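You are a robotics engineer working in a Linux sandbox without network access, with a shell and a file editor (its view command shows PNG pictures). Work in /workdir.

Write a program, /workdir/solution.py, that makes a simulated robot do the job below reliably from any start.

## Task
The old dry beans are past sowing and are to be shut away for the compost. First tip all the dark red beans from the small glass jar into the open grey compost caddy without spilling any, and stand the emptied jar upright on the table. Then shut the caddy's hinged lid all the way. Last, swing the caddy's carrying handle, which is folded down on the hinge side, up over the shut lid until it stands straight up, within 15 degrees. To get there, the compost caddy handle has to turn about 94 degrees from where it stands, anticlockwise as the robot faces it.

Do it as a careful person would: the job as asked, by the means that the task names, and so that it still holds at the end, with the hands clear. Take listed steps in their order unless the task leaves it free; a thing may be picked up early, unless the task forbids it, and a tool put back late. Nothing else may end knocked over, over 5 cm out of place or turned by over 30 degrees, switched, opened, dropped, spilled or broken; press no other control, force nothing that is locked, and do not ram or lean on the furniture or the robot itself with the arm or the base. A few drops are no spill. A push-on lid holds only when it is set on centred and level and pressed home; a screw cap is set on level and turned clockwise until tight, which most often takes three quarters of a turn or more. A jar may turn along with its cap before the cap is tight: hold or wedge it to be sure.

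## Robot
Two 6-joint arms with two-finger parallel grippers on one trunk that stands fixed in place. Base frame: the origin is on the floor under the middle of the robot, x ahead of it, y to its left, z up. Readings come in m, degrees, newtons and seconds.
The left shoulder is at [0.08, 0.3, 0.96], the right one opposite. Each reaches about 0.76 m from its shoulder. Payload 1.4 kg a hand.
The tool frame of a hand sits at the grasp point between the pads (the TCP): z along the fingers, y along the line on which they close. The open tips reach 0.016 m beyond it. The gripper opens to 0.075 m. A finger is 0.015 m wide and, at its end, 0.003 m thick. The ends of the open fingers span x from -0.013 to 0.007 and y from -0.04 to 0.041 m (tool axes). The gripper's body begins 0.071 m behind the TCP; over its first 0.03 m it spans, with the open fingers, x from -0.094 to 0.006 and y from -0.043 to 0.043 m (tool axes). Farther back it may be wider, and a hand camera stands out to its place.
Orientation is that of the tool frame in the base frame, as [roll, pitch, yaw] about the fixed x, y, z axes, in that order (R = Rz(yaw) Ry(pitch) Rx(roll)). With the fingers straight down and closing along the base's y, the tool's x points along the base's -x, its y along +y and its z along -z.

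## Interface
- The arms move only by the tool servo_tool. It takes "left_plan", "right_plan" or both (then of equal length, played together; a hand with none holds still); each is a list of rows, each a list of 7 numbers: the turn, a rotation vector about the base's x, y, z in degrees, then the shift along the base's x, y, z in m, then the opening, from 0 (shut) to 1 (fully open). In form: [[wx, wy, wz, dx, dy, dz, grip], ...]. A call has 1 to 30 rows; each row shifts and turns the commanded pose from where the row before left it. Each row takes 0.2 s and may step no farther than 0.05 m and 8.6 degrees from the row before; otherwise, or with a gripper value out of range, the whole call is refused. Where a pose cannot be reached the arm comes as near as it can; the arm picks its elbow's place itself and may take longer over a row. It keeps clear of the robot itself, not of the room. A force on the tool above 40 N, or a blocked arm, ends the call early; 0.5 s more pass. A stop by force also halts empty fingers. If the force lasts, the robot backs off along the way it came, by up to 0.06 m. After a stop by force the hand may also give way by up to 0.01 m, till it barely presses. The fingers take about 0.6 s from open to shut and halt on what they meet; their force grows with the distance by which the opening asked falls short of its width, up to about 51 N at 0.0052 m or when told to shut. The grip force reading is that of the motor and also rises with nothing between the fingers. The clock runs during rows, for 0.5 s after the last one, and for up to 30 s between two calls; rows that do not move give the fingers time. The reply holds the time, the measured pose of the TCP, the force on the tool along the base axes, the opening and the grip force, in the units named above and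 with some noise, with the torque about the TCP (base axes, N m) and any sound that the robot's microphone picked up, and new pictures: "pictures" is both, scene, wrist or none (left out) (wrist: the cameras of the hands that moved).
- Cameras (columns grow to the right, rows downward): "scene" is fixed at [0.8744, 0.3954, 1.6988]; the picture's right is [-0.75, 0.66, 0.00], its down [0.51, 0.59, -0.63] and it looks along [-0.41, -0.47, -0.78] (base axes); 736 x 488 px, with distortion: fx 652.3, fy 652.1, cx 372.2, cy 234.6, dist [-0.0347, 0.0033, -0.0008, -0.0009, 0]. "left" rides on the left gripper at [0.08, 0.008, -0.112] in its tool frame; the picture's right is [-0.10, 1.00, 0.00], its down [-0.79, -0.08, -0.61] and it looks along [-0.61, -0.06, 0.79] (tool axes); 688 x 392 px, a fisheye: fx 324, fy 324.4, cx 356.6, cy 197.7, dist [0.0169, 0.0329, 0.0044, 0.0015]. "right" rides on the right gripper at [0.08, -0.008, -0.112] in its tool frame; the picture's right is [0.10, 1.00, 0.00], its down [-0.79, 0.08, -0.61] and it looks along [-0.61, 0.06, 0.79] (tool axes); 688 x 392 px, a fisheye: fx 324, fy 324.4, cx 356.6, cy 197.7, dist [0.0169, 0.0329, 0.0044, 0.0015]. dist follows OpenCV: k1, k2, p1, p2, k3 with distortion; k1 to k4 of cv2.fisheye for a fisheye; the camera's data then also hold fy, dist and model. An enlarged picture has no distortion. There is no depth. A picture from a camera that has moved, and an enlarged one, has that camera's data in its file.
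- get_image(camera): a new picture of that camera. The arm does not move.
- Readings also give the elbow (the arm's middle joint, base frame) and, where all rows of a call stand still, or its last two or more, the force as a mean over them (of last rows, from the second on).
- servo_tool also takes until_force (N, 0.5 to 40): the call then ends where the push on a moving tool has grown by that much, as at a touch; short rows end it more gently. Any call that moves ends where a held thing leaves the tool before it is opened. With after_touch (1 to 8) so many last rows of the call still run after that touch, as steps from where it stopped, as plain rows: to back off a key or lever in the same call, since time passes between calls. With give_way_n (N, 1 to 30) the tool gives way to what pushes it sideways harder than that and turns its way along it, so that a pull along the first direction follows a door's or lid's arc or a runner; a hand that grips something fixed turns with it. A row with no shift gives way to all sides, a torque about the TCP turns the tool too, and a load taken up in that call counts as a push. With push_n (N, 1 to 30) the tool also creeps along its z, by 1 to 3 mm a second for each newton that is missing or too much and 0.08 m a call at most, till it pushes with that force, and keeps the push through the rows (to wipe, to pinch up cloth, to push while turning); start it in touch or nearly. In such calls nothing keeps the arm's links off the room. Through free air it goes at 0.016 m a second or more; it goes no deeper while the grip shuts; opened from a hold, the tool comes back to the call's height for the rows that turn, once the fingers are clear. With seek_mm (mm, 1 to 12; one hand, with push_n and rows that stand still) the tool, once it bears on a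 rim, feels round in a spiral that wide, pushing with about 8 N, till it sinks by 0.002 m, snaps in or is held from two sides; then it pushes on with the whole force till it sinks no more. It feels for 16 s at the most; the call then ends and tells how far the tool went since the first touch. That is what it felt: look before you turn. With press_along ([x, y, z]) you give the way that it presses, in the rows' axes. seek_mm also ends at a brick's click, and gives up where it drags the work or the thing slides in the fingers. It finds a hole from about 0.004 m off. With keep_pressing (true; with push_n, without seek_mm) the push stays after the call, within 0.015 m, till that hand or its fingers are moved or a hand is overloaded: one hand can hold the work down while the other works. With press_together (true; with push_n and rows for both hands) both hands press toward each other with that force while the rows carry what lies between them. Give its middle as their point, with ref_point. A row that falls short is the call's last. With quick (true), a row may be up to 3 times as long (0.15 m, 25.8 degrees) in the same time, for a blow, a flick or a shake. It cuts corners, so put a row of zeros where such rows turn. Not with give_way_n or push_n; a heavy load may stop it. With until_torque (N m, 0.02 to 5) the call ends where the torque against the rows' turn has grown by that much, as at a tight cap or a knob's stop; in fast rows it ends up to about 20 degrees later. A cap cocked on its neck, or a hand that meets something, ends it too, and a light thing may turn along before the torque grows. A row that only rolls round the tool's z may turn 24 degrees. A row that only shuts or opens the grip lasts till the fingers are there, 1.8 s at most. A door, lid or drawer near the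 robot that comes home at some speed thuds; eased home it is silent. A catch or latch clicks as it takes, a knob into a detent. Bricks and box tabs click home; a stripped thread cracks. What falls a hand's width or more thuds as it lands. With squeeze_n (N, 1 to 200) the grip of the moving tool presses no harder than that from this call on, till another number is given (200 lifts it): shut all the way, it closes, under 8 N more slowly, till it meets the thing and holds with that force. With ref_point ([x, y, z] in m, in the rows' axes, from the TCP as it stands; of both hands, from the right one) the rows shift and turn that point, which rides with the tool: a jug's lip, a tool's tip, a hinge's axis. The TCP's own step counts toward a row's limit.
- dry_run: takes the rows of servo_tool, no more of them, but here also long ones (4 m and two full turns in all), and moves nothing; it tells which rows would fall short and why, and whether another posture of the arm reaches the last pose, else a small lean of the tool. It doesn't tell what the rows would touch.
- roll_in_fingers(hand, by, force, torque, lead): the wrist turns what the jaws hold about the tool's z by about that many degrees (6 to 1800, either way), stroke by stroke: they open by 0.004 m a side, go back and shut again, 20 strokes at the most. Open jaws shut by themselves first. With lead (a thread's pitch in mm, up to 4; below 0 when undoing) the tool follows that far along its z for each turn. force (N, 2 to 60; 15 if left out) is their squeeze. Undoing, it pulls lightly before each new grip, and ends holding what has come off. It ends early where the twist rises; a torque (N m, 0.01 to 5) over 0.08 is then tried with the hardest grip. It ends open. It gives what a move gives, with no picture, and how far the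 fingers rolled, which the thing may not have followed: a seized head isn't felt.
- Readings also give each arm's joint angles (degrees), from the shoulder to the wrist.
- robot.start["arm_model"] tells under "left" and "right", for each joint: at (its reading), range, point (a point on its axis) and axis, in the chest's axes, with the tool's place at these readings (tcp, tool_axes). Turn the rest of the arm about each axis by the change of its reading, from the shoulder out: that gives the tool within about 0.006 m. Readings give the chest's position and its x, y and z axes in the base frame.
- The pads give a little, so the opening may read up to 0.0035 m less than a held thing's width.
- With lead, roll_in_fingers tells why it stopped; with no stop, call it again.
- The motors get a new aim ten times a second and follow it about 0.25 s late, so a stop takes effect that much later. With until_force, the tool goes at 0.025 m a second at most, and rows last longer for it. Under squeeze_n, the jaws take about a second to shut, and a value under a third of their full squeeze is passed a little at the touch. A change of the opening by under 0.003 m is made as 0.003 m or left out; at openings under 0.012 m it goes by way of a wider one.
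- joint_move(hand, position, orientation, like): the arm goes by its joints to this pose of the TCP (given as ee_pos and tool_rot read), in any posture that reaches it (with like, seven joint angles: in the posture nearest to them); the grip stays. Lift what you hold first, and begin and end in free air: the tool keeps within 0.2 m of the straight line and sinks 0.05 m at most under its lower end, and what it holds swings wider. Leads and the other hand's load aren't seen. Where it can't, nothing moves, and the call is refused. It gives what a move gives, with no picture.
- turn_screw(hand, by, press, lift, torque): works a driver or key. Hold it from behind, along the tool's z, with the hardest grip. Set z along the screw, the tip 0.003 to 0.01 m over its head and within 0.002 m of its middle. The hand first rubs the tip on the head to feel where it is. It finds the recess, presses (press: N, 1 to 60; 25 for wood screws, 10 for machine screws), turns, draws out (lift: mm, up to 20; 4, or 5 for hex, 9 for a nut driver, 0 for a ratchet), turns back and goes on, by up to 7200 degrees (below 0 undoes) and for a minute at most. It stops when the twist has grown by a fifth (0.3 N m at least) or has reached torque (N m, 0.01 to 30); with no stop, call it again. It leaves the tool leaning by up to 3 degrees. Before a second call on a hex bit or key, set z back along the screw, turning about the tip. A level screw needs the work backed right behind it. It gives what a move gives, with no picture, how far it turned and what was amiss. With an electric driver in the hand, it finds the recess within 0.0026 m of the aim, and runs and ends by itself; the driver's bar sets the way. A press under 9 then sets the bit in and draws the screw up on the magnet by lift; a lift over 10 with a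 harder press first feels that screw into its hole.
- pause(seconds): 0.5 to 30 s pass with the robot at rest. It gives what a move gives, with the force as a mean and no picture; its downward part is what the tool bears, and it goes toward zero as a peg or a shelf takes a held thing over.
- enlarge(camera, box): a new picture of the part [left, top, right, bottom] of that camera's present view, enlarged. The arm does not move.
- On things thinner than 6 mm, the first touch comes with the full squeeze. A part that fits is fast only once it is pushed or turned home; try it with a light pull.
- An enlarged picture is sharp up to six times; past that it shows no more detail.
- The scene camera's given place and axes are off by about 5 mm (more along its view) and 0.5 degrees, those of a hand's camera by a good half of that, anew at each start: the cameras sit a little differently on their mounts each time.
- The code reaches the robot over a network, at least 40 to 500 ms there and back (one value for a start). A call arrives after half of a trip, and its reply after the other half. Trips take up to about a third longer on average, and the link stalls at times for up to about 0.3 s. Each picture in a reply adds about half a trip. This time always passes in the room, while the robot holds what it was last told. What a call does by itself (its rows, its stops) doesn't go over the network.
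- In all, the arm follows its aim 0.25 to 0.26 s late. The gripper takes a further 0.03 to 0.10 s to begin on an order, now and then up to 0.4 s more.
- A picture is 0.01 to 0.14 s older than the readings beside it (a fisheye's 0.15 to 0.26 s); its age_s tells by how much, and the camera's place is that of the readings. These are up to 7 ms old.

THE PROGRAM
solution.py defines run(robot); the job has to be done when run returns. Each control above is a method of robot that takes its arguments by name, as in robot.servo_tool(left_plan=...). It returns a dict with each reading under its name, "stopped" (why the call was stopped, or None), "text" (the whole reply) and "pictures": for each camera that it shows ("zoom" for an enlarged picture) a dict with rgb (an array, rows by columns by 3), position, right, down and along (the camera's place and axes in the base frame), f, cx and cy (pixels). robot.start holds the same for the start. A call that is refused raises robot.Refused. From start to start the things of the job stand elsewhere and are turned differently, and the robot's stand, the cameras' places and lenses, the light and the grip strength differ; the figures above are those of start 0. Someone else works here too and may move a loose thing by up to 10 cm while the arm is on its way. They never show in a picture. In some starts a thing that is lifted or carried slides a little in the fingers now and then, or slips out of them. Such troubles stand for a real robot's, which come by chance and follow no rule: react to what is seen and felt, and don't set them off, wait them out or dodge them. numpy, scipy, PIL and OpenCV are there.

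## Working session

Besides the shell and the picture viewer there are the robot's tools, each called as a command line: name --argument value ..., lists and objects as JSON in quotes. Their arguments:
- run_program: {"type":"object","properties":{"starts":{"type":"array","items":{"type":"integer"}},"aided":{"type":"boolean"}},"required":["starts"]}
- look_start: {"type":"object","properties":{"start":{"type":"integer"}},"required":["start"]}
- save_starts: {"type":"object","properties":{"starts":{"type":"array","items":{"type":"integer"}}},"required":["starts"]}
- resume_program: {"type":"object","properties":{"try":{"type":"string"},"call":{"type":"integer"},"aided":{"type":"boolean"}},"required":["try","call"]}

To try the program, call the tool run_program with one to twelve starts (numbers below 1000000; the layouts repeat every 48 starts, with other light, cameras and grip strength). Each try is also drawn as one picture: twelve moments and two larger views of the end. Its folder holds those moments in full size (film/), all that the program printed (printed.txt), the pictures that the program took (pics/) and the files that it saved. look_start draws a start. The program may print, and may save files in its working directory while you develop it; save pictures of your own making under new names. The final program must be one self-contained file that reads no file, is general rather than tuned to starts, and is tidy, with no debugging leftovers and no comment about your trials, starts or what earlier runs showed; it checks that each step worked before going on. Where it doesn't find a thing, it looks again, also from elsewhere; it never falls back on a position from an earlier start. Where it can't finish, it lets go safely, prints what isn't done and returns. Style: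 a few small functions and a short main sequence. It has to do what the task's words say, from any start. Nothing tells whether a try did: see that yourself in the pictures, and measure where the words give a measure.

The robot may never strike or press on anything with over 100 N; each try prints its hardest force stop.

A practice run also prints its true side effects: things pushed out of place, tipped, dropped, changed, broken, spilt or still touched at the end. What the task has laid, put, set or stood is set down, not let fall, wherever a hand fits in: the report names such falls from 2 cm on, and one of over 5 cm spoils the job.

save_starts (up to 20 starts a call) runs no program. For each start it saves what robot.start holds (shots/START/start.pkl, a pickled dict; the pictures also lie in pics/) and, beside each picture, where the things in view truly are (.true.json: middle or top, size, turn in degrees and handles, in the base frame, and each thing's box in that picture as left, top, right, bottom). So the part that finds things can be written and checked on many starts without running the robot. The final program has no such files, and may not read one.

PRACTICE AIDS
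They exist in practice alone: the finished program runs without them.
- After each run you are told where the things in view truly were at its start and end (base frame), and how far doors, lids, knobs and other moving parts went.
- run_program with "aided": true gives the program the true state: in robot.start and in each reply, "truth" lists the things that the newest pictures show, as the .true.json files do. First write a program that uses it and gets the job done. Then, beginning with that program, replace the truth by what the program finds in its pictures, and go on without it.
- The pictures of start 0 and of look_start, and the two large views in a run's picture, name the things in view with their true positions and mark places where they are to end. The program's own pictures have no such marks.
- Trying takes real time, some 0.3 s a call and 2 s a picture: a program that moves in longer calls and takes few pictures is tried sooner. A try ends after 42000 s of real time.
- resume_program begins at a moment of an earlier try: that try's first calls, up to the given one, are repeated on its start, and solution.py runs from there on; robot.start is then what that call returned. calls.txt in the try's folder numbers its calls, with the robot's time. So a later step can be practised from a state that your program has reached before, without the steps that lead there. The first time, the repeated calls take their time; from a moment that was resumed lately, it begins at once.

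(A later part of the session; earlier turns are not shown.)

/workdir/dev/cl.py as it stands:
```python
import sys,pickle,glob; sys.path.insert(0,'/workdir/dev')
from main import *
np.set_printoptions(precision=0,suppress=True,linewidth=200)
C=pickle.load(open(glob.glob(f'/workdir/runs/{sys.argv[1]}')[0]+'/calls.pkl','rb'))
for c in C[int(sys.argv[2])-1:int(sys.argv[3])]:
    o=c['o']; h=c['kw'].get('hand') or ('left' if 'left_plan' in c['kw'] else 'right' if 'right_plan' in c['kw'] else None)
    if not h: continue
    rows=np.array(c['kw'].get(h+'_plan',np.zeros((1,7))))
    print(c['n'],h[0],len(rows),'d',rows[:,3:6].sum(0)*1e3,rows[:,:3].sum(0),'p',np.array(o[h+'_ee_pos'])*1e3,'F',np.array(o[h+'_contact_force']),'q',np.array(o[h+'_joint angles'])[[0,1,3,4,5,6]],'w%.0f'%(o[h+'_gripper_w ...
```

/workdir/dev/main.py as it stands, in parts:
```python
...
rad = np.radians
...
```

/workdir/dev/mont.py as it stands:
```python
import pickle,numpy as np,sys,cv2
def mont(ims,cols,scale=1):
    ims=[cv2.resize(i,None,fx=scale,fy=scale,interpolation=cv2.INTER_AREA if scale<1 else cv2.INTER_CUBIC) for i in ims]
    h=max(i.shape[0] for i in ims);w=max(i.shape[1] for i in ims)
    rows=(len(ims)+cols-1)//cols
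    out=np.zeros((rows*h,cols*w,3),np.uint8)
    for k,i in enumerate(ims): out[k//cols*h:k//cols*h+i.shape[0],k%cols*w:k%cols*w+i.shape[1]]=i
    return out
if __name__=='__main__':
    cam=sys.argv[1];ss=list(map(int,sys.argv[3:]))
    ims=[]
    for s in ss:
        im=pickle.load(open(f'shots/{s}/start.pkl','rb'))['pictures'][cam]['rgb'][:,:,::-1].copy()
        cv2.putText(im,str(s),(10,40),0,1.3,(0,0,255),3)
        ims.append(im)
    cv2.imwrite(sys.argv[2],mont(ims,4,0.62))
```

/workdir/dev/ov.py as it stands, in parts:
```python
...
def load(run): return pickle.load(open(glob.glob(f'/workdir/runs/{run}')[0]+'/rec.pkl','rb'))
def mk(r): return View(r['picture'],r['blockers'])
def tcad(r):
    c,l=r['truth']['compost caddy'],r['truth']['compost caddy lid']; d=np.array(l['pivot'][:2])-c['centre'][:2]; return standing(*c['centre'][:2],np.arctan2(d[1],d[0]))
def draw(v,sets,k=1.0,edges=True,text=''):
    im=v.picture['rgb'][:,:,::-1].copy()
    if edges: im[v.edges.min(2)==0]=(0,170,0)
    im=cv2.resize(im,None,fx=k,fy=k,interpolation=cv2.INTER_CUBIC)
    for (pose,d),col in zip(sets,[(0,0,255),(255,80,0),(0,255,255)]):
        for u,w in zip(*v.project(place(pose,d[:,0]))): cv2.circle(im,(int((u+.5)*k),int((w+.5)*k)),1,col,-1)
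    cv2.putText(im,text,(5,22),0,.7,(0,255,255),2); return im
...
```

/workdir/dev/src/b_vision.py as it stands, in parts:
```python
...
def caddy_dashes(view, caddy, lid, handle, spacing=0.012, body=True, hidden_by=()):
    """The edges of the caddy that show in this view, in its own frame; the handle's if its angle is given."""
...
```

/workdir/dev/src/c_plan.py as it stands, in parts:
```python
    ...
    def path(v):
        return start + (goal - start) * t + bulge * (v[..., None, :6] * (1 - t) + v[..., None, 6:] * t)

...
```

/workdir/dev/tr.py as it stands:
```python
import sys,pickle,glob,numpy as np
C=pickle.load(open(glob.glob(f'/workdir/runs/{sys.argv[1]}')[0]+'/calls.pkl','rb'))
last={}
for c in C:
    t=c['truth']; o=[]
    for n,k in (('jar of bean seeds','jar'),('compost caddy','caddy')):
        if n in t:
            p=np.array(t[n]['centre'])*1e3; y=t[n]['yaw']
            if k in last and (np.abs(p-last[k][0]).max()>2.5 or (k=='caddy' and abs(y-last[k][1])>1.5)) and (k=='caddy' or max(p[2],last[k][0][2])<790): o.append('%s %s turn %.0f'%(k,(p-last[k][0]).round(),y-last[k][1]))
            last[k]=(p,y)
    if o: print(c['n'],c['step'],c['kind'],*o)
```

run_program --starts '[50,60,63,64,65,66,67,69,71,72,73,75]' --aided true

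```text
start 50: the program ran to its end; ended at 278 s after 127 calls; force stops 0; side effects: none; picture: runs/027_start50/film.png
truly, at the start (base frame, m): jar of bean seeds middle [0.767, -0.062, 0.783], turned 50.0 degrees; compost caddy middle [0.587, 0.121, 0.834], turned -138.0 degrees; patio table top [0.718, 0.103, 0.74], turned -45.0 degrees; compost caddy lid middle [0.674, 0.024, 1.019], turned to 108.0 degrees (shut 0.0, open 108.0); compost caddy handle middle [0.65, 0.051, 0.893], turned to -94.0 degrees (shut -94.0, open 94.0); garden trowel middle [0.647, 0.358, 0.755], turned -37.0 degrees; watering can middle [0.332, 0.53, 0.846], turned 135.0 degrees; sponge middle [0.152, 0.385, 0.756]; leaf stalk middle [0.65, 0.54, 1.02], turned to -0.0 degrees (shut 0.0, open 60.0); elephant ear plant middle [0.778, 0.452, 0.898], turned -45.0 degrees; grey clay pot middle [0.777, 0.453, 0.812], turned -45.0 degrees; elephant ear bulb middle [0.443, 0.717, 0.789], turned 115.0 degrees
truly, at the end (base frame, m): jar of bean seeds middle [0.701, -0.076, 0.783], turned 27.0 degrees; compost caddy middle [0.587, 0.121, 0.834], turned -138.0 degrees; patio table top [0.718, 0.103, 0.74], turned -45.0 degrees; compost caddy lid middle [0.587, 0.122, 0.935], turned to -0.0 degrees (shut 0.0, open 108.0); compost caddy handle middle [0.592, 0.116, 0.994], turned to -4.3 degrees (shut -94.0, open 94.0); watering can middle [0.332, 0.53, 0.846], turned 135.0 degrees; sponge middle [0.152, 0.385, 0.756]
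truly, parts that move: compost caddy lid turns from 0 (shut) to 108 (open) degrees: 108 at the start, -0 to 108 on the way, -0 at the end; compost caddy handle turns from -94 (shut) to 94 (open) degrees: -94 at the start, -94 to -4.3 on the way, -4.3 at the end; leaf stalk turns from 0 (shut) to 60 (open) degrees: -0 at the start, -0 to -0 on the way, -0 at the end; leaf stalk turns from 0 (shut) to 60 (open) degrees: -0 at the start, -0 to -0 on the way, -0 at the end; leaf stalk turns from 0 (shut) to 60 (open) degrees: 0 at the start, 0 to 0 on the way, 0 at the end; leaf stalk turns from 0 (shut) to 60 (open) degrees: -0 at the start, -0 to -0 on the way, -0 at the end; leaf stalk turns from 0 (shut) to 60 (open) degrees: 0 at the start, 0 to 0 on the way, 0 at the end

start 60: the program ran to its end; ended at 224 s after 100 calls; force stops 0; side effects: none; picture: runs/027_start60/film.png
truly, at the start (base frame, m): jar of bean seeds middle [0.576, -0.137, 0.783], turned 58.0 degrees; compost caddy middle [0.481, 0.035, 0.834], turned -135.0 degrees; patio table top [0.682, 0.138, 0.74], turned -45.0 degrees; compost caddy lid middle [0.574, -0.057, 1.019], turned to 108.0 degrees (shut 0.0, open 108.0); compost caddy handle middle [0.548, -0.031, 0.893], turned to -94.0 degrees (shut -94.0, open 94.0); garden trowel middle [0.612, 0.393, 0.755], turned -37.0 degrees; watering can middle [0.297, 0.566, 0.846], turned 135.0 degrees; sponge middle [0.117, 0.421, 0.756]; leaf stalk middle [0.615, 0.575, 1.02], turned to -0.0 degrees (shut 0.0, open 60.0); elephant ear plant middle [0.743, 0.488, 0.898], turned -45.0 degrees; grey clay pot middle [0.742, 0.488, 0.812], turned -45.0 degrees
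truly, at the end (base frame, m): jar of bean seeds middle [0.572, -0.136, 0.783], turned 58.0 degrees; compost caddy middle [0.483, 0.038, 0.834], turned -135.0 degrees; patio table top [0.682, 0.138, 0.74], turned -45.0 degrees; compost caddy lid middle [0.482, 0.038, 0.935], turned to -0.0 degrees (shut 0.0, open 108.0); compost caddy handle middle [0.483, 0.038, 0.994], turned to 0.0 degrees (shut -94.0, open 94.0); watering can middle [0.297, 0.566, 0.846], turned 135.0 degrees; sponge middle [0.117, 0.421, 0.756]; leaf stalk middle [0.615, 0.575, 1.02], turned to -0.0 degrees (shut 0.0, open 60.0)
truly, parts that move: compost caddy lid turns from 0 (shut) to 108 (open) degrees: 108 at the start, -0 to 108 on the way, -0 at the end; compost caddy handle turns from -94 (shut) to 94 (open) degrees: -94 at the start, -94 to -0 on the way, 0 at the end; leaf stalk turns from 0 (shut) to 60 (open) degrees: -0 at the start, -0 to -0 on the way, -0 at the end

start 63: the program ran to its end; ended at 350 s after 157 calls; force stops 0; side effects: none; picture: runs/027_start63/film.png
truly, at the start (base frame, m): jar of bean seeds middle [0.617, -0.208, 0.783], turned -80.0 degrees; compost caddy middle [0.533, 0.165, 0.834], turned -55.0 degrees; patio table top [0.682, 0.138, 0.74], turned -45.0 degrees; compost caddy lid middle [0.64, 0.239, 1.019], turned to 108.0 degrees (shut 0.0, open 108.0); compost caddy handle middle [0.61, 0.218, 0.893], turned to -94.0 degrees (shut -94.0, open 94.0); sponge middle [0.117, 0.421, 0.756]; watering can middle [0.297, 0.566, 0.846], turned 135.0 degrees; garden trowel middle [0.612, 0.393, 0.755], turned -37.0 degrees; leaf stalk middle [0.615, 0.575, 1.02], turned to -0.0 degrees (shut 0.0, open 60.0)
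truly, at the end (base frame, m): jar of bean seeds middle [0.618, -0.209, 0.783], turned -83.0 degrees; compost caddy middle [0.532, 0.163, 0.834], turned -55.0 degrees; patio table top [0.682, 0.138, 0.74], turned -45.0 degrees; compost caddy lid middle [0.531, 0.162, 0.935], turned to -0.0 degrees (shut 0.0, open 108.0); compost caddy handle middle [0.533, 0.163, 0.994], turned to -0.3 degrees (shut -94.0, open 94.0); watering can middle [0.297, 0.566, 0.846], turned 135.0 degrees; sponge middle [0.117, 0.421, 0.756]; leaf stalk middle [0.615, 0.575, 1.02], turned to -0.0 degrees (shut 0.0, open 60.0)
truly, parts that move: compost caddy lid turns from 0 (shut) to 108 (open) degrees: 108 at the start, -0 to 108 on the way, -0 at the end; compost caddy handle turns from -94 (shut) to 94 (open) degrees: -94 at the start, -94 to -0.3 on the way, -0.3 at the end; leaf stalk turns from 0 (shut) to 60 (open) degrees: -0 at the start, -0 to -0 on the way, -0 at the end; leaf stalk turns from 0 (shut) to 60 (open) degrees: -0 at the start, -0 to -0 on the way, -0 at the end; leaf stalk turns from 0 (shut) to 60 (open) degrees: -0 at the start, -0 to -0 on the way, -0 at the end; leaf stalk turns from 0 (shut) to 60 (open) degrees: 0 at the start, 0 to 0 on the way, 0 at the end; pail handle turns from 104 (shut) to 0 (open) degrees: 104 at the start, 104 to 104 on the way, 104 at the end; leaf stalk turns from 0 (shut) to 60 (open) degrees: -0 at the start, -0 to -0 on the way, -0 at the end
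raise_handle: the handle doesn't stand straight up
raise_handle: the handle doesn't stand straight up
raise_handle: the handle doesn't stand straight up

start 64: the program ran to its end; ended at 291 s after 117 calls; force stops 0; side effects: seed jar was dropped, not set down; picture: runs/027_start64/film.png
truly, at the start (base frame, m): jar of bean seeds middle [0.694, -0.133, 0.783], turned -103.0 degrees; compost caddy middle [0.506, 0.011, 0.834], turned 28.0 degrees; patio table top [0.682, 0.138, 0.74], turned -45.0 degrees; compost caddy lid middle [0.444, 0.126, 1.019], turned to 108.0 degrees (shut 0.0, open 108.0); compost caddy handle middle [0.462, 0.094, 0.893], turned to -94.0 degrees (shut -94.0, open 94.0); garden trowel middle [0.612, 0.393, 0.755], turned -37.0 degrees; watering can middle [0.297, 0.566, 0.846], turned 135.0 degrees; sponge middle [0.117, 0.421, 0.756]; leaf stalk middle [0.615, 0.575, 1.02], turned to -0.0 degrees (shut 0.0, open 60.0); elephant ear plant middle [0.743, 0.488, 0.898], turned -45.0 degrees; grey clay pot middle [0.742, 0.488, 0.812], turned -45.0 degrees
truly, at the end (base frame, m): jar of bean seeds middle [0.697, -0.111, 0.783], turned -100.0 degrees; compost caddy middle [0.506, 0.011, 0.834], turned 28.0 degrees; compost caddy lid middle [0.507, 0.01, 0.935], turned to -0.0 degrees (shut 0.0, open 108.0); compost caddy handle middle [0.507, 0.01, 0.994], turned to 0.7 degrees (shut -94.0, open 94.0); watering can middle [0.297, 0.566, 0.846], turned 135.0 degrees; sponge middle [0.117, 0.421, 0.756]; leaf stalk middle [0.615, 0.575, 1.02], turned to -0.0 degrees (shut 0.0, open 60.0)
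truly, parts that move: compost caddy lid turns from 0 (shut) to 108 (open) degrees: 108 at the start, -0 to 108 on the way, -0 at the end; compost caddy handle turns from -94 (shut) to 94 (open) degrees: -94 at the start, -94 to 0.7 on the way, 0.7 at the end; leaf stalk turns from 0 (shut) to 60 (open) degrees: -0 at the start, -0 to -0 on the way, -0 at the end
empty_jar: the right arm stopped in row 9 (right hand): the held thing left the tool; the commanded pose is no

start 65: the program ran to its end; ended at 218 s after 95 calls; force stops 0; side effects: none; picture: runs/027_start65/film.png
truly, at the start (base frame, m): jar of bean seeds middle [0.655, -0.235, 0.783], turned -30.0 degrees; compost caddy middle [0.5, -0.019, 0.834], turned 19.0 degrees; patio table top [0.647, 0.173, 0.74], turned -45.0 degrees; compost caddy lid middle [0.457, 0.104, 1.019], turned to 108.0 degrees (shut 0.0, open 108.0); compost caddy handle middle [0.469, 0.069, 0.893], turned to -94.0 degrees (shut -94.0, open 94.0); garden trowel middle [0.577, 0.428, 0.755], turned -37.0 degrees; watering can middle [0.262, 0.601, 0.846], turned 135.0 degrees; leaf stalk middle [0.579, 0.61, 1.02], turned to -0.0 degrees (shut 0.0, open 60.0); elephant ear plant middle [0.707, 0.523, 0.898], turned -45.0 degrees; grey clay pot middle [0.707, 0.524, 0.812], turned -45.0 degrees
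truly, at the end (base frame, m): jar of bean seeds middle [0.662, -0.237, 0.783], turned -26.0 degrees; compost caddy middle [0.5, -0.019, 0.834], turned 19.0 degrees; patio table top [0.647, 0.173, 0.74], turned -45.0 degrees; compost caddy lid middle [0.501, -0.02, 0.935], turned to -0.0 degrees (shut 0.0, open 108.0); compost caddy handle middle [0.501, -0.022, 0.994], turned to 2.1 degrees (shut -94.0, open 94.0); watering can middle [0.262, 0.601, 0.846], turned 135.0 degrees; leaf stalk middle [0.579, 0.61, 1.02], turned to -0.0 degrees (shut 0.0, open 60.0); sponge middle [0.081, 0.456, 0.756]
truly, parts that move: compost caddy lid turns from 0 (shut) to 108 (open) degrees: 108 at the start, -0 to 108 on the way, -0 at the end; compost caddy handle turns from -94 (shut) to 94 (open) degrees: -94 at the start, -94 to 2.1 on the way, 2.1 at the end; leaf stalk turns from 0 (shut) to 60 (open) degrees: -0 at the start, -0 to -0 on the way, -0 at the end

start 66: the program ran to its end; ended at 361 s after 177 calls; force stops 0; side effects: none; picture: runs/027_start66/film.png
truly, at the start (base frame, m): jar of bean seeds middle [0.715, 0.002, 0.783], turned 41.0 degrees; compost caddy middle [0.508, 0.083, 0.834], turned -41.0 degrees; patio table top [0.753, 0.209, 0.74], turned -45.0 degrees; compost caddy lid middle [0.594, 0.18, 1.019], turned to 108.0 degrees (shut 0.0, open 108.0); compost caddy handle middle [0.57, 0.153, 0.893], turned to -94.0 degrees (shut -94.0, open 94.0); sponge middle [0.187, 0.491, 0.756]; watering can middle [0.368, 0.636, 0.846], turned 135.0 degrees; garden trowel middle [0.683, 0.464, 0.755], turned -37.0 degrees
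truly, at the end (base frame, m): jar of bean seeds middle [0.683, -0.016, 0.783], turned 45.0 degrees; compost caddy middle [0.48, 0.054, 0.834], turned -57.0 degrees; patio table top [0.753, 0.209, 0.74], turned -45.0 degrees; compost caddy lid middle [0.479, 0.054, 0.935], turned to -0.0 degrees (shut 0.0, open 108.0); compost caddy handle middle [0.479, 0.053, 0.994], turned to 0.9 degrees (shut -94.0, open 94.0); sponge middle [0.187, 0.491, 0.756]; watering can middle [0.368, 0.636, 0.846], turned 135.0 degrees
truly, parts that move: compost caddy lid turns from 0 (shut) to 108 (open) degrees: 108 at the start, -0 to 108 on the way, -0 at the end; compost caddy handle turns from -94 (shut) to 94 (open) degrees: -94 at the start, -94 to 0.9 on the way, 0.9 at the end; leaf stalk turns from 0 (shut) to 60 (open) degrees: -0 at the start, -0 to -0 on the way, -0 at the end; leaf stalk turns from 0 (shut) to 60 (open) degrees: 0 at the start, 0 to 0 on the way, 0 at the end; leaf stalk turns from 0 (shut) to 60 (open) degrees: -0 at the start, -0 to -0 on the way, -0 at the end
raise_handle: the handle doesn't stand straight up
raise_handle: the left arm stopped in row 21 (left hand): the held thing left the tool; the commanded pose is

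start 67: the program ran to its end; ended at 232 s after 96 calls; force stops 0; side effects: none; picture: runs/027_start67/film.png
truly, at the start (base frame, m): jar of bean seeds middle [0.607, -0.199, 0.783], turned -134.0 degrees; compost caddy middle [0.604, 0.084, 0.834], turned 106.0 degrees; compost caddy lid middle [0.479, 0.047, 1.019], turned to 108.0 degrees (shut 0.0, open 108.0); compost caddy handle middle [0.514, 0.058, 0.893], turned to -94.0 degrees (shut -94.0, open 94.0); sponge middle [0.63, 0.565, 0.756]; green mixing tub middle [0.66, -0.6, 0.776], turned -90.0 degrees
truly, at the end (base frame, m): jar of bean seeds middle [0.62, -0.195, 0.783], turned -137.0 degrees; compost caddy middle [0.604, 0.084, 0.834], turned 106.0 degrees; compost caddy lid middle [0.605, 0.084, 0.935], turned to -0.0 degrees (shut 0.0, open 108.0); compost caddy handle middle [0.607, 0.085, 0.994], turned to 1.7 degrees (shut -94.0, open 94.0)
truly, parts that move: compost caddy lid turns from 0 (shut) to 108 (open) degrees: 108 at the start, -0 to 108 on the way, -0 at the end; compost caddy handle turns from -94 (shut) to 94 (open) degrees: -94 at the start, -94 to 1.7 on the way, 1.7 at the end

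start 69: the program ran to its end; ended at 261 s after 98 calls; force stops 0; side effects: none; picture: runs/027_start69/film.png
truly, at the start (base frame, m): jar of bean seeds middle [0.745, -0.105, 0.783], turned 65.0 degrees; compost caddy middle [0.512, 0.052, 0.834], turned -112.0 degrees; patio table top [0.682, 0.138, 0.74], turned -45.0 degrees; compost caddy lid middle [0.633, 0.003, 1.019], turned to 108.0 degrees (shut 0.0, open 108.0); compost caddy handle middle [0.599, 0.016, 0.893], turned to -94.0 degrees (shut -94.0, open 94.0); garden trowel middle [0.612, 0.393, 0.755], turned -37.0 degrees; watering can middle [0.297, 0.566, 0.846], turned 135.0 degrees; sponge middle [0.117, 0.421, 0.756]; leaf stalk middle [0.615, 0.575, 1.02], turned to -0.0 degrees (shut 0.0, open 60.0); elephant ear plant middle [0.743, 0.488, 0.898], turned -45.0 degrees; grey clay pot middle [0.742, 0.488, 0.812], turned -45.0 degrees
truly, at the end (base frame, m): jar of bean seeds middle [0.739, -0.101, 0.783], turned 52.0 degrees; compost caddy middle [0.512, 0.052, 0.834], turned -112.0 degrees; patio table top [0.682, 0.138, 0.74], turned -45.0 degrees; compost caddy lid middle [0.512, 0.052, 0.935], turned to -0.0 degrees (shut 0.0, open 108.0); compost caddy handle middle [0.513, 0.051, 0.994], turned to -0.2 degrees (shut -94.0, open 94.0); watering can middle [0.297, 0.566, 0.846], turned 135.0 degrees; sponge middle [0.117, 0.421, 0.756]; leaf stalk middle [0.615, 0.575, 1.02], turned to -0.0 degrees (shut 0.0, open 60.0)
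truly, parts that move: compost caddy lid turns from 0 (shut) to 108 (open) degrees: 108 at the start, -0 to 108 on the way, -0 at the end; compost caddy handle turns from -94 (shut) to 94 (open) degrees: -94 at the start, -94 to -0.2 on the way, -0.2 at the end; leaf stalk turns from 0 (shut) to 60 (open) degrees: -0 at the start, -0 to -0 on the way, -0 at the end

start 71: the program ran to its end; ended at 232 s after 96 calls; force stops 0; side effects: none; picture: runs/027_start71/film.png
truly, at the start (base frame, m): jar of bean seeds middle [0.724, -0.266, 0.783], turned -73.0 degrees; compost caddy middle [0.533, -0.003, 0.834], turned 29.0 degrees; patio table top [0.682, 0.138, 0.74], turned -45.0 degrees; compost caddy lid middle [0.471, 0.111, 1.019], turned to 108.0 degrees (shut 0.0, open 108.0); compost caddy handle middle [0.489, 0.079, 0.893], turned to -94.0 degrees (shut -94.0, open 94.0); garden trowel middle [0.612, 0.393, 0.755], turned -37.0 degrees; watering can middle [0.297, 0.566, 0.846], turned 135.0 degrees; sponge middle [0.117, 0.421, 0.756]; leaf stalk middle [0.615, 0.575, 1.02], turned to -0.0 degrees (shut 0.0, open 60.0); elephant ear plant middle [0.743, 0.488, 0.898], turned -45.0 degrees; grey clay pot middle [0.742, 0.488, 0.812], turned -45.0 degrees
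truly, at the end (base frame, m): jar of bean seeds middle [0.732, -0.262, 0.783], turned -69.0 degrees; compost caddy middle [0.533, -0.003, 0.834], turned 29.0 degrees; patio table top [0.682, 0.138, 0.74], turned -45.0 degrees; compost caddy lid middle [0.534, -0.004, 0.935], turned to -0.0 degrees (shut 0.0, open 108.0); compost caddy handle middle [0.535, -0.005, 0.994], turned to 1.4 degrees (shut -94.0, open 94.0); watering can middle [0.297, 0.566, 0.846], turned 135.0 degrees; sponge middle [0.117, 0.421, 0.756]; leaf stalk middle [0.615, 0.575, 1.02], turned to -0.0 degrees (shut 0.0, open 60.0)
truly, parts that move: compost caddy lid turns from 0 (shut) to 108 (open) degrees: 108 at the start, -0 to 108 on the way, -0 at the end; compost caddy handle turns from -94 (shut) to 94 (open) degrees: -94 at the start, -94 to 1.4 on the way, 1.4 at the end; leaf stalk turns from 0 (shut) to 60 (open) degrees: -0 at the start, -0 to -0 on the way, -0 at the end

start 72: the program ran to its end; ended at 268 s after 124 calls; force stops 0; side effects: none; picture: runs/027_start72/film.png
truly, at the start (base frame, m): jar of bean seeds middle [0.769, -0.033, 0.783], turned 61.0 degrees; compost caddy middle [0.474, 0.1, 0.834], turned -31.0 degrees; patio table top [0.718, 0.173, 0.74], turned -45.0 degrees; compost caddy lid middle [0.541, 0.211, 1.019], turned to 108.0 degrees (shut 0.0, open 108.0); compost caddy handle middle [0.523, 0.18, 0.893], turned to -94.0 degrees (shut -94.0, open 94.0); sponge middle [0.152, 0.456, 0.756]; watering can middle [0.332, 0.601, 0.846], turned 135.0 degrees; garden trowel middle [0.647, 0.428, 0.755], turned -37.0 degrees
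truly, at the end (base frame, m): jar of bean seeds middle [0.698, -0.046, 0.783], turned 66.0 degrees; compost caddy middle [0.475, 0.1, 0.834], turned -31.0 degrees; patio table top [0.718, 0.173, 0.74], turned -45.0 degrees; compost caddy lid middle [0.474, 0.099, 0.935], turned to -0.0 degrees (shut 0.0, open 108.0); compost caddy handle middle [0.477, 0.103, 0.994], turned to -2.6 degrees (shut -94.0, open 94.0); watering can middle [0.332, 0.601, 0.846], turned 135.0 degrees; sponge middle [0.152, 0.456, 0.756]
truly, parts that move: compost caddy lid turns from 0 (shut) to 108 (open) degrees: 108 at the start, -0 to 108 on the way, -0 at the end; compost caddy handle turns from -94 (shut) to 94 (open) degrees: -94 at the start, -94 to -2.6 on the way, -2.6 at the end; leaf stalk turns from 0 (shut) to 60 (open) degrees: -0 at the start, -0 to -0 on the way, -0 at the end; leaf stalk turns from 0 (shut) to 60 (open) degrees: 0 at the start, 0 to 0 on the way, 0 at the end; leaf stalk turns from 0 (shut) to 60 (open) degrees: -0 at the start, -0 to -0 on the way, -0 at the end; leaf stalk turns from 0 (shut) to 60 (open) degrees: -0 at the start, -0 to -0 on the way, -0 at the end

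start 73: the program ran to its end; ended at 219 s after 95 calls; force stops 0; side effects: none; picture: runs/027_start73/film.png
truly, at the start (base frame, m): jar of bean seeds middle [0.605, -0.033, 0.783], turned -177.0 degrees; compost caddy middle [0.402, 0.169, 0.834], turned -14.0 degrees; patio table top [0.647, 0.173, 0.74], turned -45.0 degrees; compost caddy lid middle [0.434, 0.295, 1.019], turned to 108.0 degrees (shut 0.0, open 108.0); compost caddy handle middle [0.425, 0.26, 0.893], turned to -94.0 degrees (shut -94.0, open 94.0); garden trowel middle [0.577, 0.428, 0.755], turned -37.0 degrees; watering can middle [0.262, 0.601, 0.846], turned 135.0 degrees; leaf stalk middle [0.579, 0.61, 1.02], turned to -0.0 degrees (shut 0.0, open 60.0); sponge middle [0.081, 0.456, 0.756]; elephant ear plant middle [0.707, 0.523, 0.898], turned -45.0 degrees; grey clay pot middle [0.707, 0.524, 0.812], turned -45.0 degrees; elephant ear bulb middle [0.373, 0.788, 0.789], turned 115.0 degrees
truly, at the end (base frame, m): jar of bean seeds middle [0.61, -0.027, 0.783], turned -178.0 degrees; compost caddy middle [0.401, 0.158, 0.834], turned -17.0 degrees; patio table top [0.647, 0.173, 0.74], turned -45.0 degrees; compost caddy lid middle [0.401, 0.157, 0.935], turned to -0.0 degrees (shut 0.0, open 108.0); compost caddy handle middle [0.402, 0.158, 0.994], turned to -0.3 degrees (shut -94.0, open 94.0); watering can middle [0.262, 0.601, 0.846], turned 135.0 degrees; leaf stalk middle [0.579, 0.61, 1.02], turned to -0.0 degrees (shut 0.0, open 60.0)
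truly, parts that move: compost caddy lid turns from 0 (shut) to 108 (open) degrees: 108 at the start, -0 to 108 on the way, -0 at the end; compost caddy handle turns from -94 (shut) to 94 (open) degrees: -94 at the start, -94 to 0.7 on the way, -0.3 at the end; leaf stalk turns from 0 (shut) to 60 (open) degrees: -0 at the start, -0 to -0 on the way, -0 at the end; leaf stalk turns from 0 (shut) to 60 (open) degrees: -0 at the start, -0 to -0 on the way, -0 at the end; leaf stalk turns from 0 (shut) to 60 (open) degrees: 0 at the start, 0 to 0 on the way, 0 at the end; leaf stalk turns from 0 (shut) to 60 (open) degrees: -0 at the start, -0 to -0 on the way, -0 at the end

start 75: the program ran to its end; ended at 237 s after 95 calls; force stops 0; side effects: none; picture: runs/027_start75/film.png
truly, at the start (base frame, m): jar of bean seeds middle [0.704, -0.107, 0.783], turned -9.0 degrees; compost caddy middle [0.617, 0.137, 0.834], turned 69.0 degrees; patio table top [0.83, 0.065, 0.74], turned -90.0 degrees; compost caddy lid middle [0.496, 0.184, 1.019], turned to 108.0 degrees (shut 0.0, open 108.0); compost caddy handle middle [0.53, 0.171, 0.893], turned to -94.0 degrees (shut -94.0, open 94.0); green mixing tub middle [0.66, -0.5, 0.776], turned -90.0 degrees
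truly, at the end (base frame, m): jar of bean seeds middle [0.706, -0.102, 0.783], turned -9.0 degrees; compost caddy middle [0.617, 0.137, 0.834], turned 69.0 degrees; patio table top [0.83, 0.065, 0.74], turned -90.0 degrees; compost caddy lid middle [0.618, 0.137, 0.935], turned to -0.0 degrees (shut 0.0, open 108.0); compost caddy handle middle [0.611, 0.139, 0.994], turned to -3.8 degrees (shut -94.0, open 94.0)
truly, parts that move: compost caddy lid turns from 0 (shut) to 108 (open) degrees: 108 at the start, -0 to 108 on the way, -0 at the end; compost caddy handle turns from -94 (shut) to 94 (open) degrees: -94 at the start, -94 to -3.8 on the way, -3.8 at the end
```

```bash
cd /workdir/dev; python sm.py 027 | cut -c1-330; grep -B6 -A3 "stopped in row" ../runs/027_start64/log.txt | head -12 | cut -c1-170; python cl.py 027_start64 20 30
```

```text
## 50 (L2) jar0.88 cad0.89 held0.91 pitch ['22', '21', '20'] empty ['0.66'] rest ['[1 0] -0'] beans ['0'] pour ['1.1'] settle max 6 handle [('-3.0', '-4.3'), ('-3.0', '-4.3')]
    moved: 49 empty_jar jar [5 6 0] turn -13; 78 empty_jar jar [ 3 4 -2] turn 0
## 60 (L12) jar1.01 cad0.79 held0.87 pitch ['22', '25', '22'] empty ['0.70'] rest ['[0 0] 0'] beans ['0'] pour ['0.6'] settle max 6 handle [('0.0', '0.0'), ('0.0', '0.0')]
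    moved: 92 raise_handle caddy [2 3 0] turn 0
## 63 (L15) jar0.89 cad0.77 held0.75 pitch ['23', '20', '21'] empty ['0.55'] rest ['[0 0] 0'] beans ['0'] pour ['0.4'] settle max 6 handle [('-94.0', '-94.0'), ('-94.0', '-94.0'), ('-94.0', '-94.0'), ('-94.0', '-94.0'), ('-94.0', '-94.0'), ('-94.0', '-94.0'), ('-94.0', '-94.0'), ('-94.0', '-94.0'), ('-94.0', '-94.0'), ('-4.5', '
    HITCH raise_handle the handle doesn't stand straight up
    HITCH raise_handle the handle doesn't stand straight up
    HITCH raise_handle the handle doesn't stand straight up
    moved: 145 raise_handle caddy [-1 -3 0] turn 0
## 64 (L16) jar0.92 cad0.68 held1.02 pitch ['22', '21', '22', '22'] empty ['0.64'] rest ['[0 0] -0'] beans ['0'] pour ['0.7', '0.6'] settle max 6 handle [('-6.0', '-5.3'), ('1.5', '0.7'), ('1.5', '0.7')]
    HITCH empty_jar the right arm stopped in row 9 (right hand): the held thing left the tool; the commanded pose is now the measured one
## 65 (L17) jar0.90 cad0.78 held0.88 pitch ['24', '23', '23'] empty ['0.53'] rest ['[0 0] 0'] beans ['0'] pour ['0.7'] settle max 6 handle [('-4.5', '-3.1'), ('1.5', '2.0'), ('1.5', '2.1')]
## 66 (L18) jar1.04 cad0.62 held0.86 pitch ['19', '15', '18'] empty ['0.52'] rest ['[ 1 -1] 1'] beans ['0'] pour ['0.3'] settle max 19 handle [('-94.0', '-94.0'), ('-94.0', '-94.0'), ('-94.0', '-94.0'), ('-94.0', '-94.0'), ('-9.0', '-9.6'), ('1.5', '0.9'), ('1.5', '0.9')]
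    HITCH raise_handle the handle doesn't stand straight up
    HITCH raise_handle the left arm stopped in row 21 (left hand): the held thing left the tool; the commanded pose is now the measured one
    moved: 31 empty_jar jar [-5 -1 4] turn 0; 111 raise_handle caddy [ 2 -1 0] turn -3; 113 raise_handle caddy [ 5 -3 0] turn -6; 121 raise_handle caddy [-9 -3 3] turn -18; 122 raise_handle caddy [-4 0 -2] turn -2; 123 raise_handle caddy [-1 -1 -1] turn -2; 146 raise_handle caddy [-23 -20 -1] turn 15
## 67 (L19) jar1.04 cad0.79 held0.92 pitch ['18', '19', '19'] empty ['0.65'] rest ['[0 0] 0'] beans ['0'] pour ['1.8'] settle max 6 handle [('-6.0', '-5.1'), ('1.5', '1.7'), ('1.5', '1.7')]
    moved: 42 empty_jar jar [4 0 0] turn 0; 44 empty_jar jar [ 4 2 -2] turn 0
## 69 (L21) jar1.03 cad0.86 held0.96 pitch ['23', '22', '24'] empty ['0.69'] rest ['[0 0] -0'] beans ['0'] pour ['0.6'] settle max 6 handle [('-4.5', '-4.8'), ('0.0', '-0.3'), ('0.0', '-0.2')]
    moved: 22 empty_jar jar [-7 -1 6] turn 0; 49 empty_jar jar [-8 -1 0] turn -12
## 71 (L23) jar0.85 cad0.76 held0.85 pitch ['22', '23', '26'] empty ['0.43'] rest ['[0 0] 0'] beans ['0'] pour ['0.6'] settle max 6 handle [('1.5', '1.4'), ('1.5', '1.4')]
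    moved: 16 empty_jar jar [4 1 0] turn 7
## 72 (L24) jar0.93 cad0.84 held1.02 pitch ['22', '22', '22'] empty ['0.63'] rest ['[0 0] -0'] beans ['0'] pour ['0.3'] settle max 5 handle [('-3.0', '-2.6'), ('-3.0', '-2.6')]
    moved: 22 empty_jar jar [-6 -1 6] turn 1; 53 empty_jar jar [-3 7 1] turn 0
## 73 (L25) jar1.01 cad0.77 held1.05 pitch ['24', '20', '22'] empty ['0.55'] rest ['[0 0] 0'] beans ['0'] pour ['0.3'] settle max 6 handle [('-6.0', '-6.6'), ('0.0', '0.7'), ('0.0', '-0.3')]
    moved: 42 empty_jar jar [4 2 0] turn 0; 82 raise_handle caddy [ -2 -10 0] turn -2
## 75 (L27) jar0.97 cad0.93 held0.92 pitch ['22', '22', '21'] empty ['0.65'] rest ['[0 0] 0'] beans ['0'] pour ['2.1'] settle max 6 handle [('-3.0', '-3.8'), ('-4.5', '-3.8')]
 43.2 sight_jar 21 moved [-3  0 -1] err [6 7 2] inhand [ 7  1 -1] 1.14
 47.2    settle [ 1  0 -6] -> [ 1  0 -6] 0 [0. 0. 0. 0. 0. 0.]
 49.1    held jar err [8 2 4] tilt 0 0 w 0.0663
 49.1 held: pitch 22 h 67 d 2 1.17
 49.1 plan_pour 0.7 side [29. 29. 29. 30. 29.] gap 39
 49.1 route right gap 43 table 34 0.4s
 56.6    ! 25 ['stopped in row 9 (right hand): the held thing left the tool; the commanded pose is now the measured one']
 56.6 HITCH empty_jar the right arm stopped in row 9 (right hand): the held thing left the tool; the commanded pose is now the measured one
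 56.6 PRINT empty_jar: the right arm stopped in row 9 (right hand): the held thing left the tool; the commanded pose is now the measured one
 58.5 == empty_jar call 26
 58.5 update 27 ['caddy', 'jar'] missing [] caddy [-18  -4   0   0] jar [-20  -5   0] scores [0.61, 0.94]
 58.5 plan_grasp left 156.2
20 r 3 d [0. 0. 0.] [0. 0. 0.] p [ 704. -124.  808.] F [-3. -2.  2.] q [ 13.  63.  73. -20.  81.  -4.] w66   
22 r 12 d [ 9. -0. 53.] [ 1. -5.  0.] p [ 701. -126.  823.] F [ 6.  1. -4.] q [ 13.  60.  74. -19.  81.  -4.] w66   
23 r 5 d [-14.  -6.  33.] [-0.  0.  0.] p [ 688. -131.  855.] F [ 7.  2. -4.] q [ 13.  53.  79. -17.  81.  -4.] w66   
25 r 18 d [-62.  54. 201.] [-44. -10.  26.] p [ 706. -130.  974.] F [-0. -1. -0.] q [ 14.  45.  71.  -7.  81. -18.] w0 9 (right hand): the held thing left the tool;  
26 r 5 d [-0. -0. 40.] [-0.  0. -0.] p [ 705. -130. 1003.] F [-1.  0. -3.] q [ 14.  44.  65.   0.  81. -18.] w0   
28 r 3 d [0. 0. 0.] [0. 0. 0.] p [ 705. -130. 1004.] F [ 1.  0. -1.] q [ 14.  44.  65.   1.  81. -18.] w75   
29 r 10 d [-169.  -65. -111.] [-2. 34. -4.] p [ 541. -196.  901.] F [ 5.  2. -0.] q [ 10.  26.  96.  19.  79. -15.] w75   
```

```bash
cd /workdir/dev; sed -n '/== raise_handle/,$p' ../runs/027_start63/log.txt | grep -v "route\|^ *[0-9.]* update\|PRINT" | cut -c1-130 | awk 'NR<=18 || (NR>=54 && NR<=72)'; echo; sed -n '/== raise_handle/,$p' ../runs/027_start66/log.txt | grep -v "route\|PRINT" | cut -c1-130 | head -66
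```

```text
147.5 == raise_handle call 63
154.5 handle -94.0 - true -94.0 lid -0.0
154.5 plan_swing left 4.3
154.5 plan_swing right 849.3
161.5 grip left 0.037 -> 0.0369
167.6 sight_caddy 71 turn [-0. -1. -2.] 0.80
167.6    lined_up [ 7 14  6] err [0 0 6 1]
172.5 sight_caddy 73 turn [1. 0. 1.] 0.91
172.5    lined_up [ 1 21  7] err [-5  8  7  1]
174.9    settle [-1  0  2] -> [-1  0  2] 0 [0. 0. 0. 0. 0. 0.]
174.9 sight_caddy 75 turn [ 0. -0. -0.] 0.91
174.9    lined_up [ 1 18  6] err [-5  5  6  1]
179.7 grip left 0.024 -> 0.0251
188.7    settle [ 1  1 -3] -> [ 1  1 -3] 0 [0. 0. 0. 0. 0. 0.]
188.7 handle -94.0 - true -94.0 lid -0.0
191.6 grip left 0.037 -> 0.0369
201.2 handle -94.0 - true -94.0 lid -0.0
201.2 HITCH raise_handle the handle doesn't stand straight up
299.0 HITCH raise_handle the handle doesn't stand straight up
299.0 == raise_handle call 132
299.0 handle -94.0 - true -94.0 lid -0.0
299.0 plan_swing left 4.4
299.0 plan_swing right 809.9
307.2 grip left 0.037 -> 0.0372
313.0 sight_caddy 138 turn [-0. -1. -1.] 0.77
313.0    lined_up [ 3 15  7] err [-2  1  7  1]
317.5 sight_caddy 140 turn [ 0.  0. -0.] 0.90
317.5    lined_up [ 5 18  4] err [0 4 4 1]
319.9    settle [-1  1  0] -> [-1  1  0] 0 [0. 0. 0. 0. 0. 0.]
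319.9 sight_caddy 142 turn [ 0.  0. -0.] 0.90
319.9    lined_up [ 3 17  5] err [-2  2  5  1]
324.7 grip left 0.024 -> 0.0251
333.9    settle [ 3  2 -3] -> [ 3  2 -3] 0 [0. 0. 0. 0. 0. 0.]
333.9 handle -4.5 - true -5.8 lid -0.0
336.8    settle [ 2  1 -2] -> [ 2  1 -2] 0 [0. 0. 0. 0. 0. 0.]
336.8 handle 0.0 - true -0.3 lid -0.0
339.9 grip left 0.037 -> 0.0372

197.9 == raise_handle call 102
204.9 update 105 ['caddy'] missing [] caddy [20 -1  0 -1] jar [-2 13 20] scores [0.4, 0.4, 0.43, 0.41, 0.26, 0.27, 0.22]
204.9 handle -94.0 - true -94.0 lid -0.0
204.9 plan_swing left 0.6
204.9 plan_swing right 34.1
213.2 grip left 0.037 -> 0.0371
220.3 update 109 ['caddy'] missing [] caddy [21 -1  0  0] jar [-2 13 20] scores [0.4, 0.4, 0.4, 0.39, 0.24, 0.26, 0.21]
220.3 sight_caddy 110 turn [-0.  4. -7.] 0.77
220.3    lined_up [ -3 -12  10] err [ 18 -14  10   0]
227.3 sight_caddy 112 turn [ 2. -1.  0.] 0.71
227.3    lined_up [ -6 -10  27] err [ 13 -10  27   2]
234.9    settle [ 3  2 23] -> [ 2  0 19] 6 [-1.2  3.4  3.   3.4  1.8  1.3]
234.9 sight_caddy 120 turn [ 0. -1. -0.] 0.77
234.9    lined_up [  4 -15  35] err [ 17 -11  35   8]
239.4 grip left 0.024 -> 0.0252
252.2    settle [ 1  1 -3] -> [ 1  1 -3] 0 [0. 0. 0. 0. 0. 0.]
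252.2 update 125 ['caddy'] missing [] caddy [21  0  0 -1] jar [-2 13 20] scores [0.18, 0.51, 0.33, 0.51, 0.51, 0.31, 0.39]
252.2 handle -94.0 - true -94.0 lid -0.0
256.1 grip left 0.037 -> 0.0367
264.0 update 131 ['caddy'] missing [] caddy [22  0  0 -2] jar [-2 13 20] scores [0.54]
264.0 handle -94.0 - true -94.0 lid -0.0
264.0 HITCH raise_handle the handle doesn't stand straight up
264.0 == raise_handle call 132
264.0 update 133 ['caddy'] missing [] caddy [21  0  0 -2] jar [-2 13 20] scores [0.53]
264.0 handle -94.0 - true -94.0 lid -0.0
264.0 plan_swing left 1.2
264.0 plan_swing right 1.5
271.4 grip left 0.037 -> 0.0367
277.9 update 137 ['caddy'] missing [] caddy [22  0  0 -2] jar [-2 13 20] scores [0.54]
277.9 sight_caddy 138 turn [ 1. -7.  0.] 0.83
277.9    lined_up [-42  -1  37] err [-20  -1  37  -2]
282.5 sight_caddy 140 turn [-1.  1.  3.] 0.79
282.5    lined_up [-35   2  18] err [-13   1  18  -2]
285.7    settle [-3  0  1] -> [-1  0  0] 1 [-0.1  0.4 -0.4 -0.1  0.3  0. ]
285.7 sight_caddy 143 turn [ 1.  0. -0.] 0.80
285.7    lined_up [-30  -7  16] err [-9 -8 16 -2]
290.9 grip left 0.024 -> 0.0275
296.1    ! 146 ['stopped in row 21 (left hand): the held thing left the tool; the commanded pose is now the measured one']
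297.4 grip left 0.037 -> 0.0367
299.6 HITCH raise_handle the left arm stopped in row 21 (left hand): the held thing left the tool; the commanded pose is now the m
299.6 == raise_handle call 148
306.2 update 151 ['caddy'] missing [] caddy [21  0  0 -1] jar [-2 13 20] scores [0.44, 0.51, 0.51, 0.44, 0.42, 0.21, 0.22]
306.2 handle -94.0 - true -94.0 lid -0.0
306.2 plan_swing left 0.6
306.2 plan_swing right 7.3
314.4 grip left 0.037 -> 0.0367
322.3 update 156 ['caddy'] missing [] caddy [21  0  0 -1] jar [-2 13 20] scores [0.52]
322.3 sight_caddy 157 turn [2. 4. 3.] 0.72
322.3    lined_up [-17  -8   7] err [ 4 -8  7 -1]
327.4 sight_caddy 159 turn [ 1. -0. -1.] 0.71
327.4    lined_up [-13 -14  15] err [  8 -14  15  -1]
330.4    settle [-1  1  4] -> [ 0  0 -1] 1 [-0.2  0.5 -0.2  0.2  0.2  0. ]
330.4 sight_caddy 162 turn [ 1.  0. -0.] 0.62
330.4    lined_up [-18 -15  11] err [  2 -14  11  -1]
334.6 grip left 0.024 -> 0.0238
346.7    settle [3 1 1] -> [3 1 1] 0 [0. 0. 0. 0. 0. 0.]
346.7 update 167 ['caddy'] missing [] caddy [20  0  0  0] jar [-2 13 20] scores [0.48]
346.7 handle -9.0 - true -9.6 lid -0.0
349.8    settle [ 2  0 -2] -> [ 2  0 -2] 0 [0. 0. 0. 0. 0. 0.]
349.8 update 170 ['caddy'] missing [] caddy [20  0  0  0] jar [-2 13 20] scores [0.48]
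349.8 handle 1.5 - true 0.9 lid -0.0
352.1 grip left 0.037 -> 0.0367
360.5 update 176 ['caddy'] missing [] caddy [20  0  0  0] jar [-2 13 20] scores [0.46]
360.5 handle 1.5 - true 0.9 lid -0.0
360.5 == withdraw call 177
360.5 end real 536
```

```bash
cd /workdir/dev; cat > g8.py <<'E'
"""handle wrist views: fitted (red), true (blue), model fingertips (yellow)"""
from ov import *
ims=[]
for run in sys.argv[1:]:
  run,_,ns=run.partition(':'); ns=[int(n) for n in ns.split(',') if n]
  for r in load(run):
    if r['step']=='raise_handle' and r['camera']!='scene' and (not ns or r['n'] in ns):
        v=mk(r); t=tcad(r); sets=[]
        f=r['fits'][0][1] if r['fits'] else t
        sets=[(f,caddy_dashes(v,f,0,r['handle'],.005)),(t,caddy_dashes(v,t,0,rad(r['truth']['compost caddy handle']['now']),.012))]
        ims.append(draw(v,sets,.9,edges=False,text='%s %d %.2f'%(run[4:],r['n'],r['fits'][0][2] if r['fits'] else 0)))
cv2.imwrite('v.png',mont(ims[:9],3))
E
python - <<'E'
import sys; sys.path.insert(0,'/workdir/dev')
from ov import *
for run in ('027_start63','027_start66'): print([r['n'] for r in load(run) if r['step']=='raise_handle' and r['camera']!='scene'])
E
```

```text
[71, 73, 75, 93, 95, 97, 115, 117, 120, 138, 140, 142]
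[110, 112, 120, 138, 140, 143, 157, 159, 162]
```

```bash
cd /workdir/dev; python g8.py 027_start63:75,97,142 027_start66:110,112,120,140,143,162; python cl.py 027_start63 76 79;  python cl.py 027_start66 111 124
```

```text
76 l 8 d [ 12. -21. -34.] [-0.  0. -0.] p [561. 330. 896.] F [ 0.  2. -0.] q [-12.  57.  43.  68.  59.  -8.] w37   
77 l 3 d [0. 0. 0.] [0. 0. 0.] p [562. 330. 897.] F [-4. -1. -2.] q [-12.  57.  43.  68.  60.  -8.] w25   
78 l 19 d [-32. -23.  93.] [ -7. -30. -14.] p [534. 307. 984.] F [6. 2. 1.] q [-15.  29.  79.  43.  41. -21.] w25   
79 l 19 d [-67. -48.  23.] [  8. -19. -27.] p [ 465.  258. 1010.] F [ 1.  0. -1.] q [-11.  17.  90.  55.  32. -59.] w25   
111 l 15 d [ 96.  74. -14.] [ 0. -8. 32.] p [470. 248. 944.] F [-2.  0.  7.] q [ -8.  24. 155. -88.  66.  84.] w37   
113 l 4 d [26. -5. 13.] [-0. -0. -0.] p [492. 244. 946.] F [-2.  2. -0.] q [ -6.  24. 150. -80.  68.  84.] w37   
114 l 2 d [ -3.  -2. -18.] [-0.  3. -0.] p [494. 243. 945.] F [-5.  2.  8.] q [ -6.  24. 150. -81.  69.  84.] w37   
115 l 2 d [ -5.  -1. -16.] [0. 3. 0.] p [495. 243. 943.] F [-2.  2.  9.] q [ -6.  25. 150. -81.  69.  84.] w36   
116 l 2 d [-5. -1. -7.] [ 0.  2. -0.] p [495. 243. 943.] F [0. 2. 6.] q [ -6.  25. 150. -82.  70.  84.] w36   
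117 l 2 d [-6. -2. -7.] [ 0.  1. -0.] p [493. 242. 943.] F [2. 2. 7.] q [ -5.  25. 150. -82.  70.  84.] w36   
118 l 2 d [-3. -0. -3.] [0. 1. 0.] p [492. 242. 943.] F [ 2.  3. 10.] q [ -5.  25. 151. -83.  70.  84.] w36   
119 l 2 d [-1. -0. -1.] [0. 0. 0.] p [492. 242. 942.] F [2. 2. 8.] q [ -5.  25. 151. -83.  71.  84.] w36   
121 l 9 d [ 48. -15.  -3.] [ 1.  0. -0.] p [537. 229. 942.] F [-3.  2.  9.] q [ -2.  29. 140. -76.  74.  84.] w36   
122 l 3 d [0. 0. 0.] [0. 0. 0.] p [537. 227. 938.] F [-2.  3.  9.] q [ -2.  30. 140. -75.  74.  84.] w25   
123 l 29 d [  3. -17. 139.] [ 28. -35. -15.] p [ 520.  205. 1002.] F [ 3.  1. -3.] q [ -3.  17. 137. -68.  58.  52.] w23   
124 l 29 d [-61. -68.  30.] [ 46. -22. -12.] p [ 459.  136. 1032.] F [ 2.  0. -1.] q [ 12.  -7. 137. -31.  61.  -4.] w23   
```

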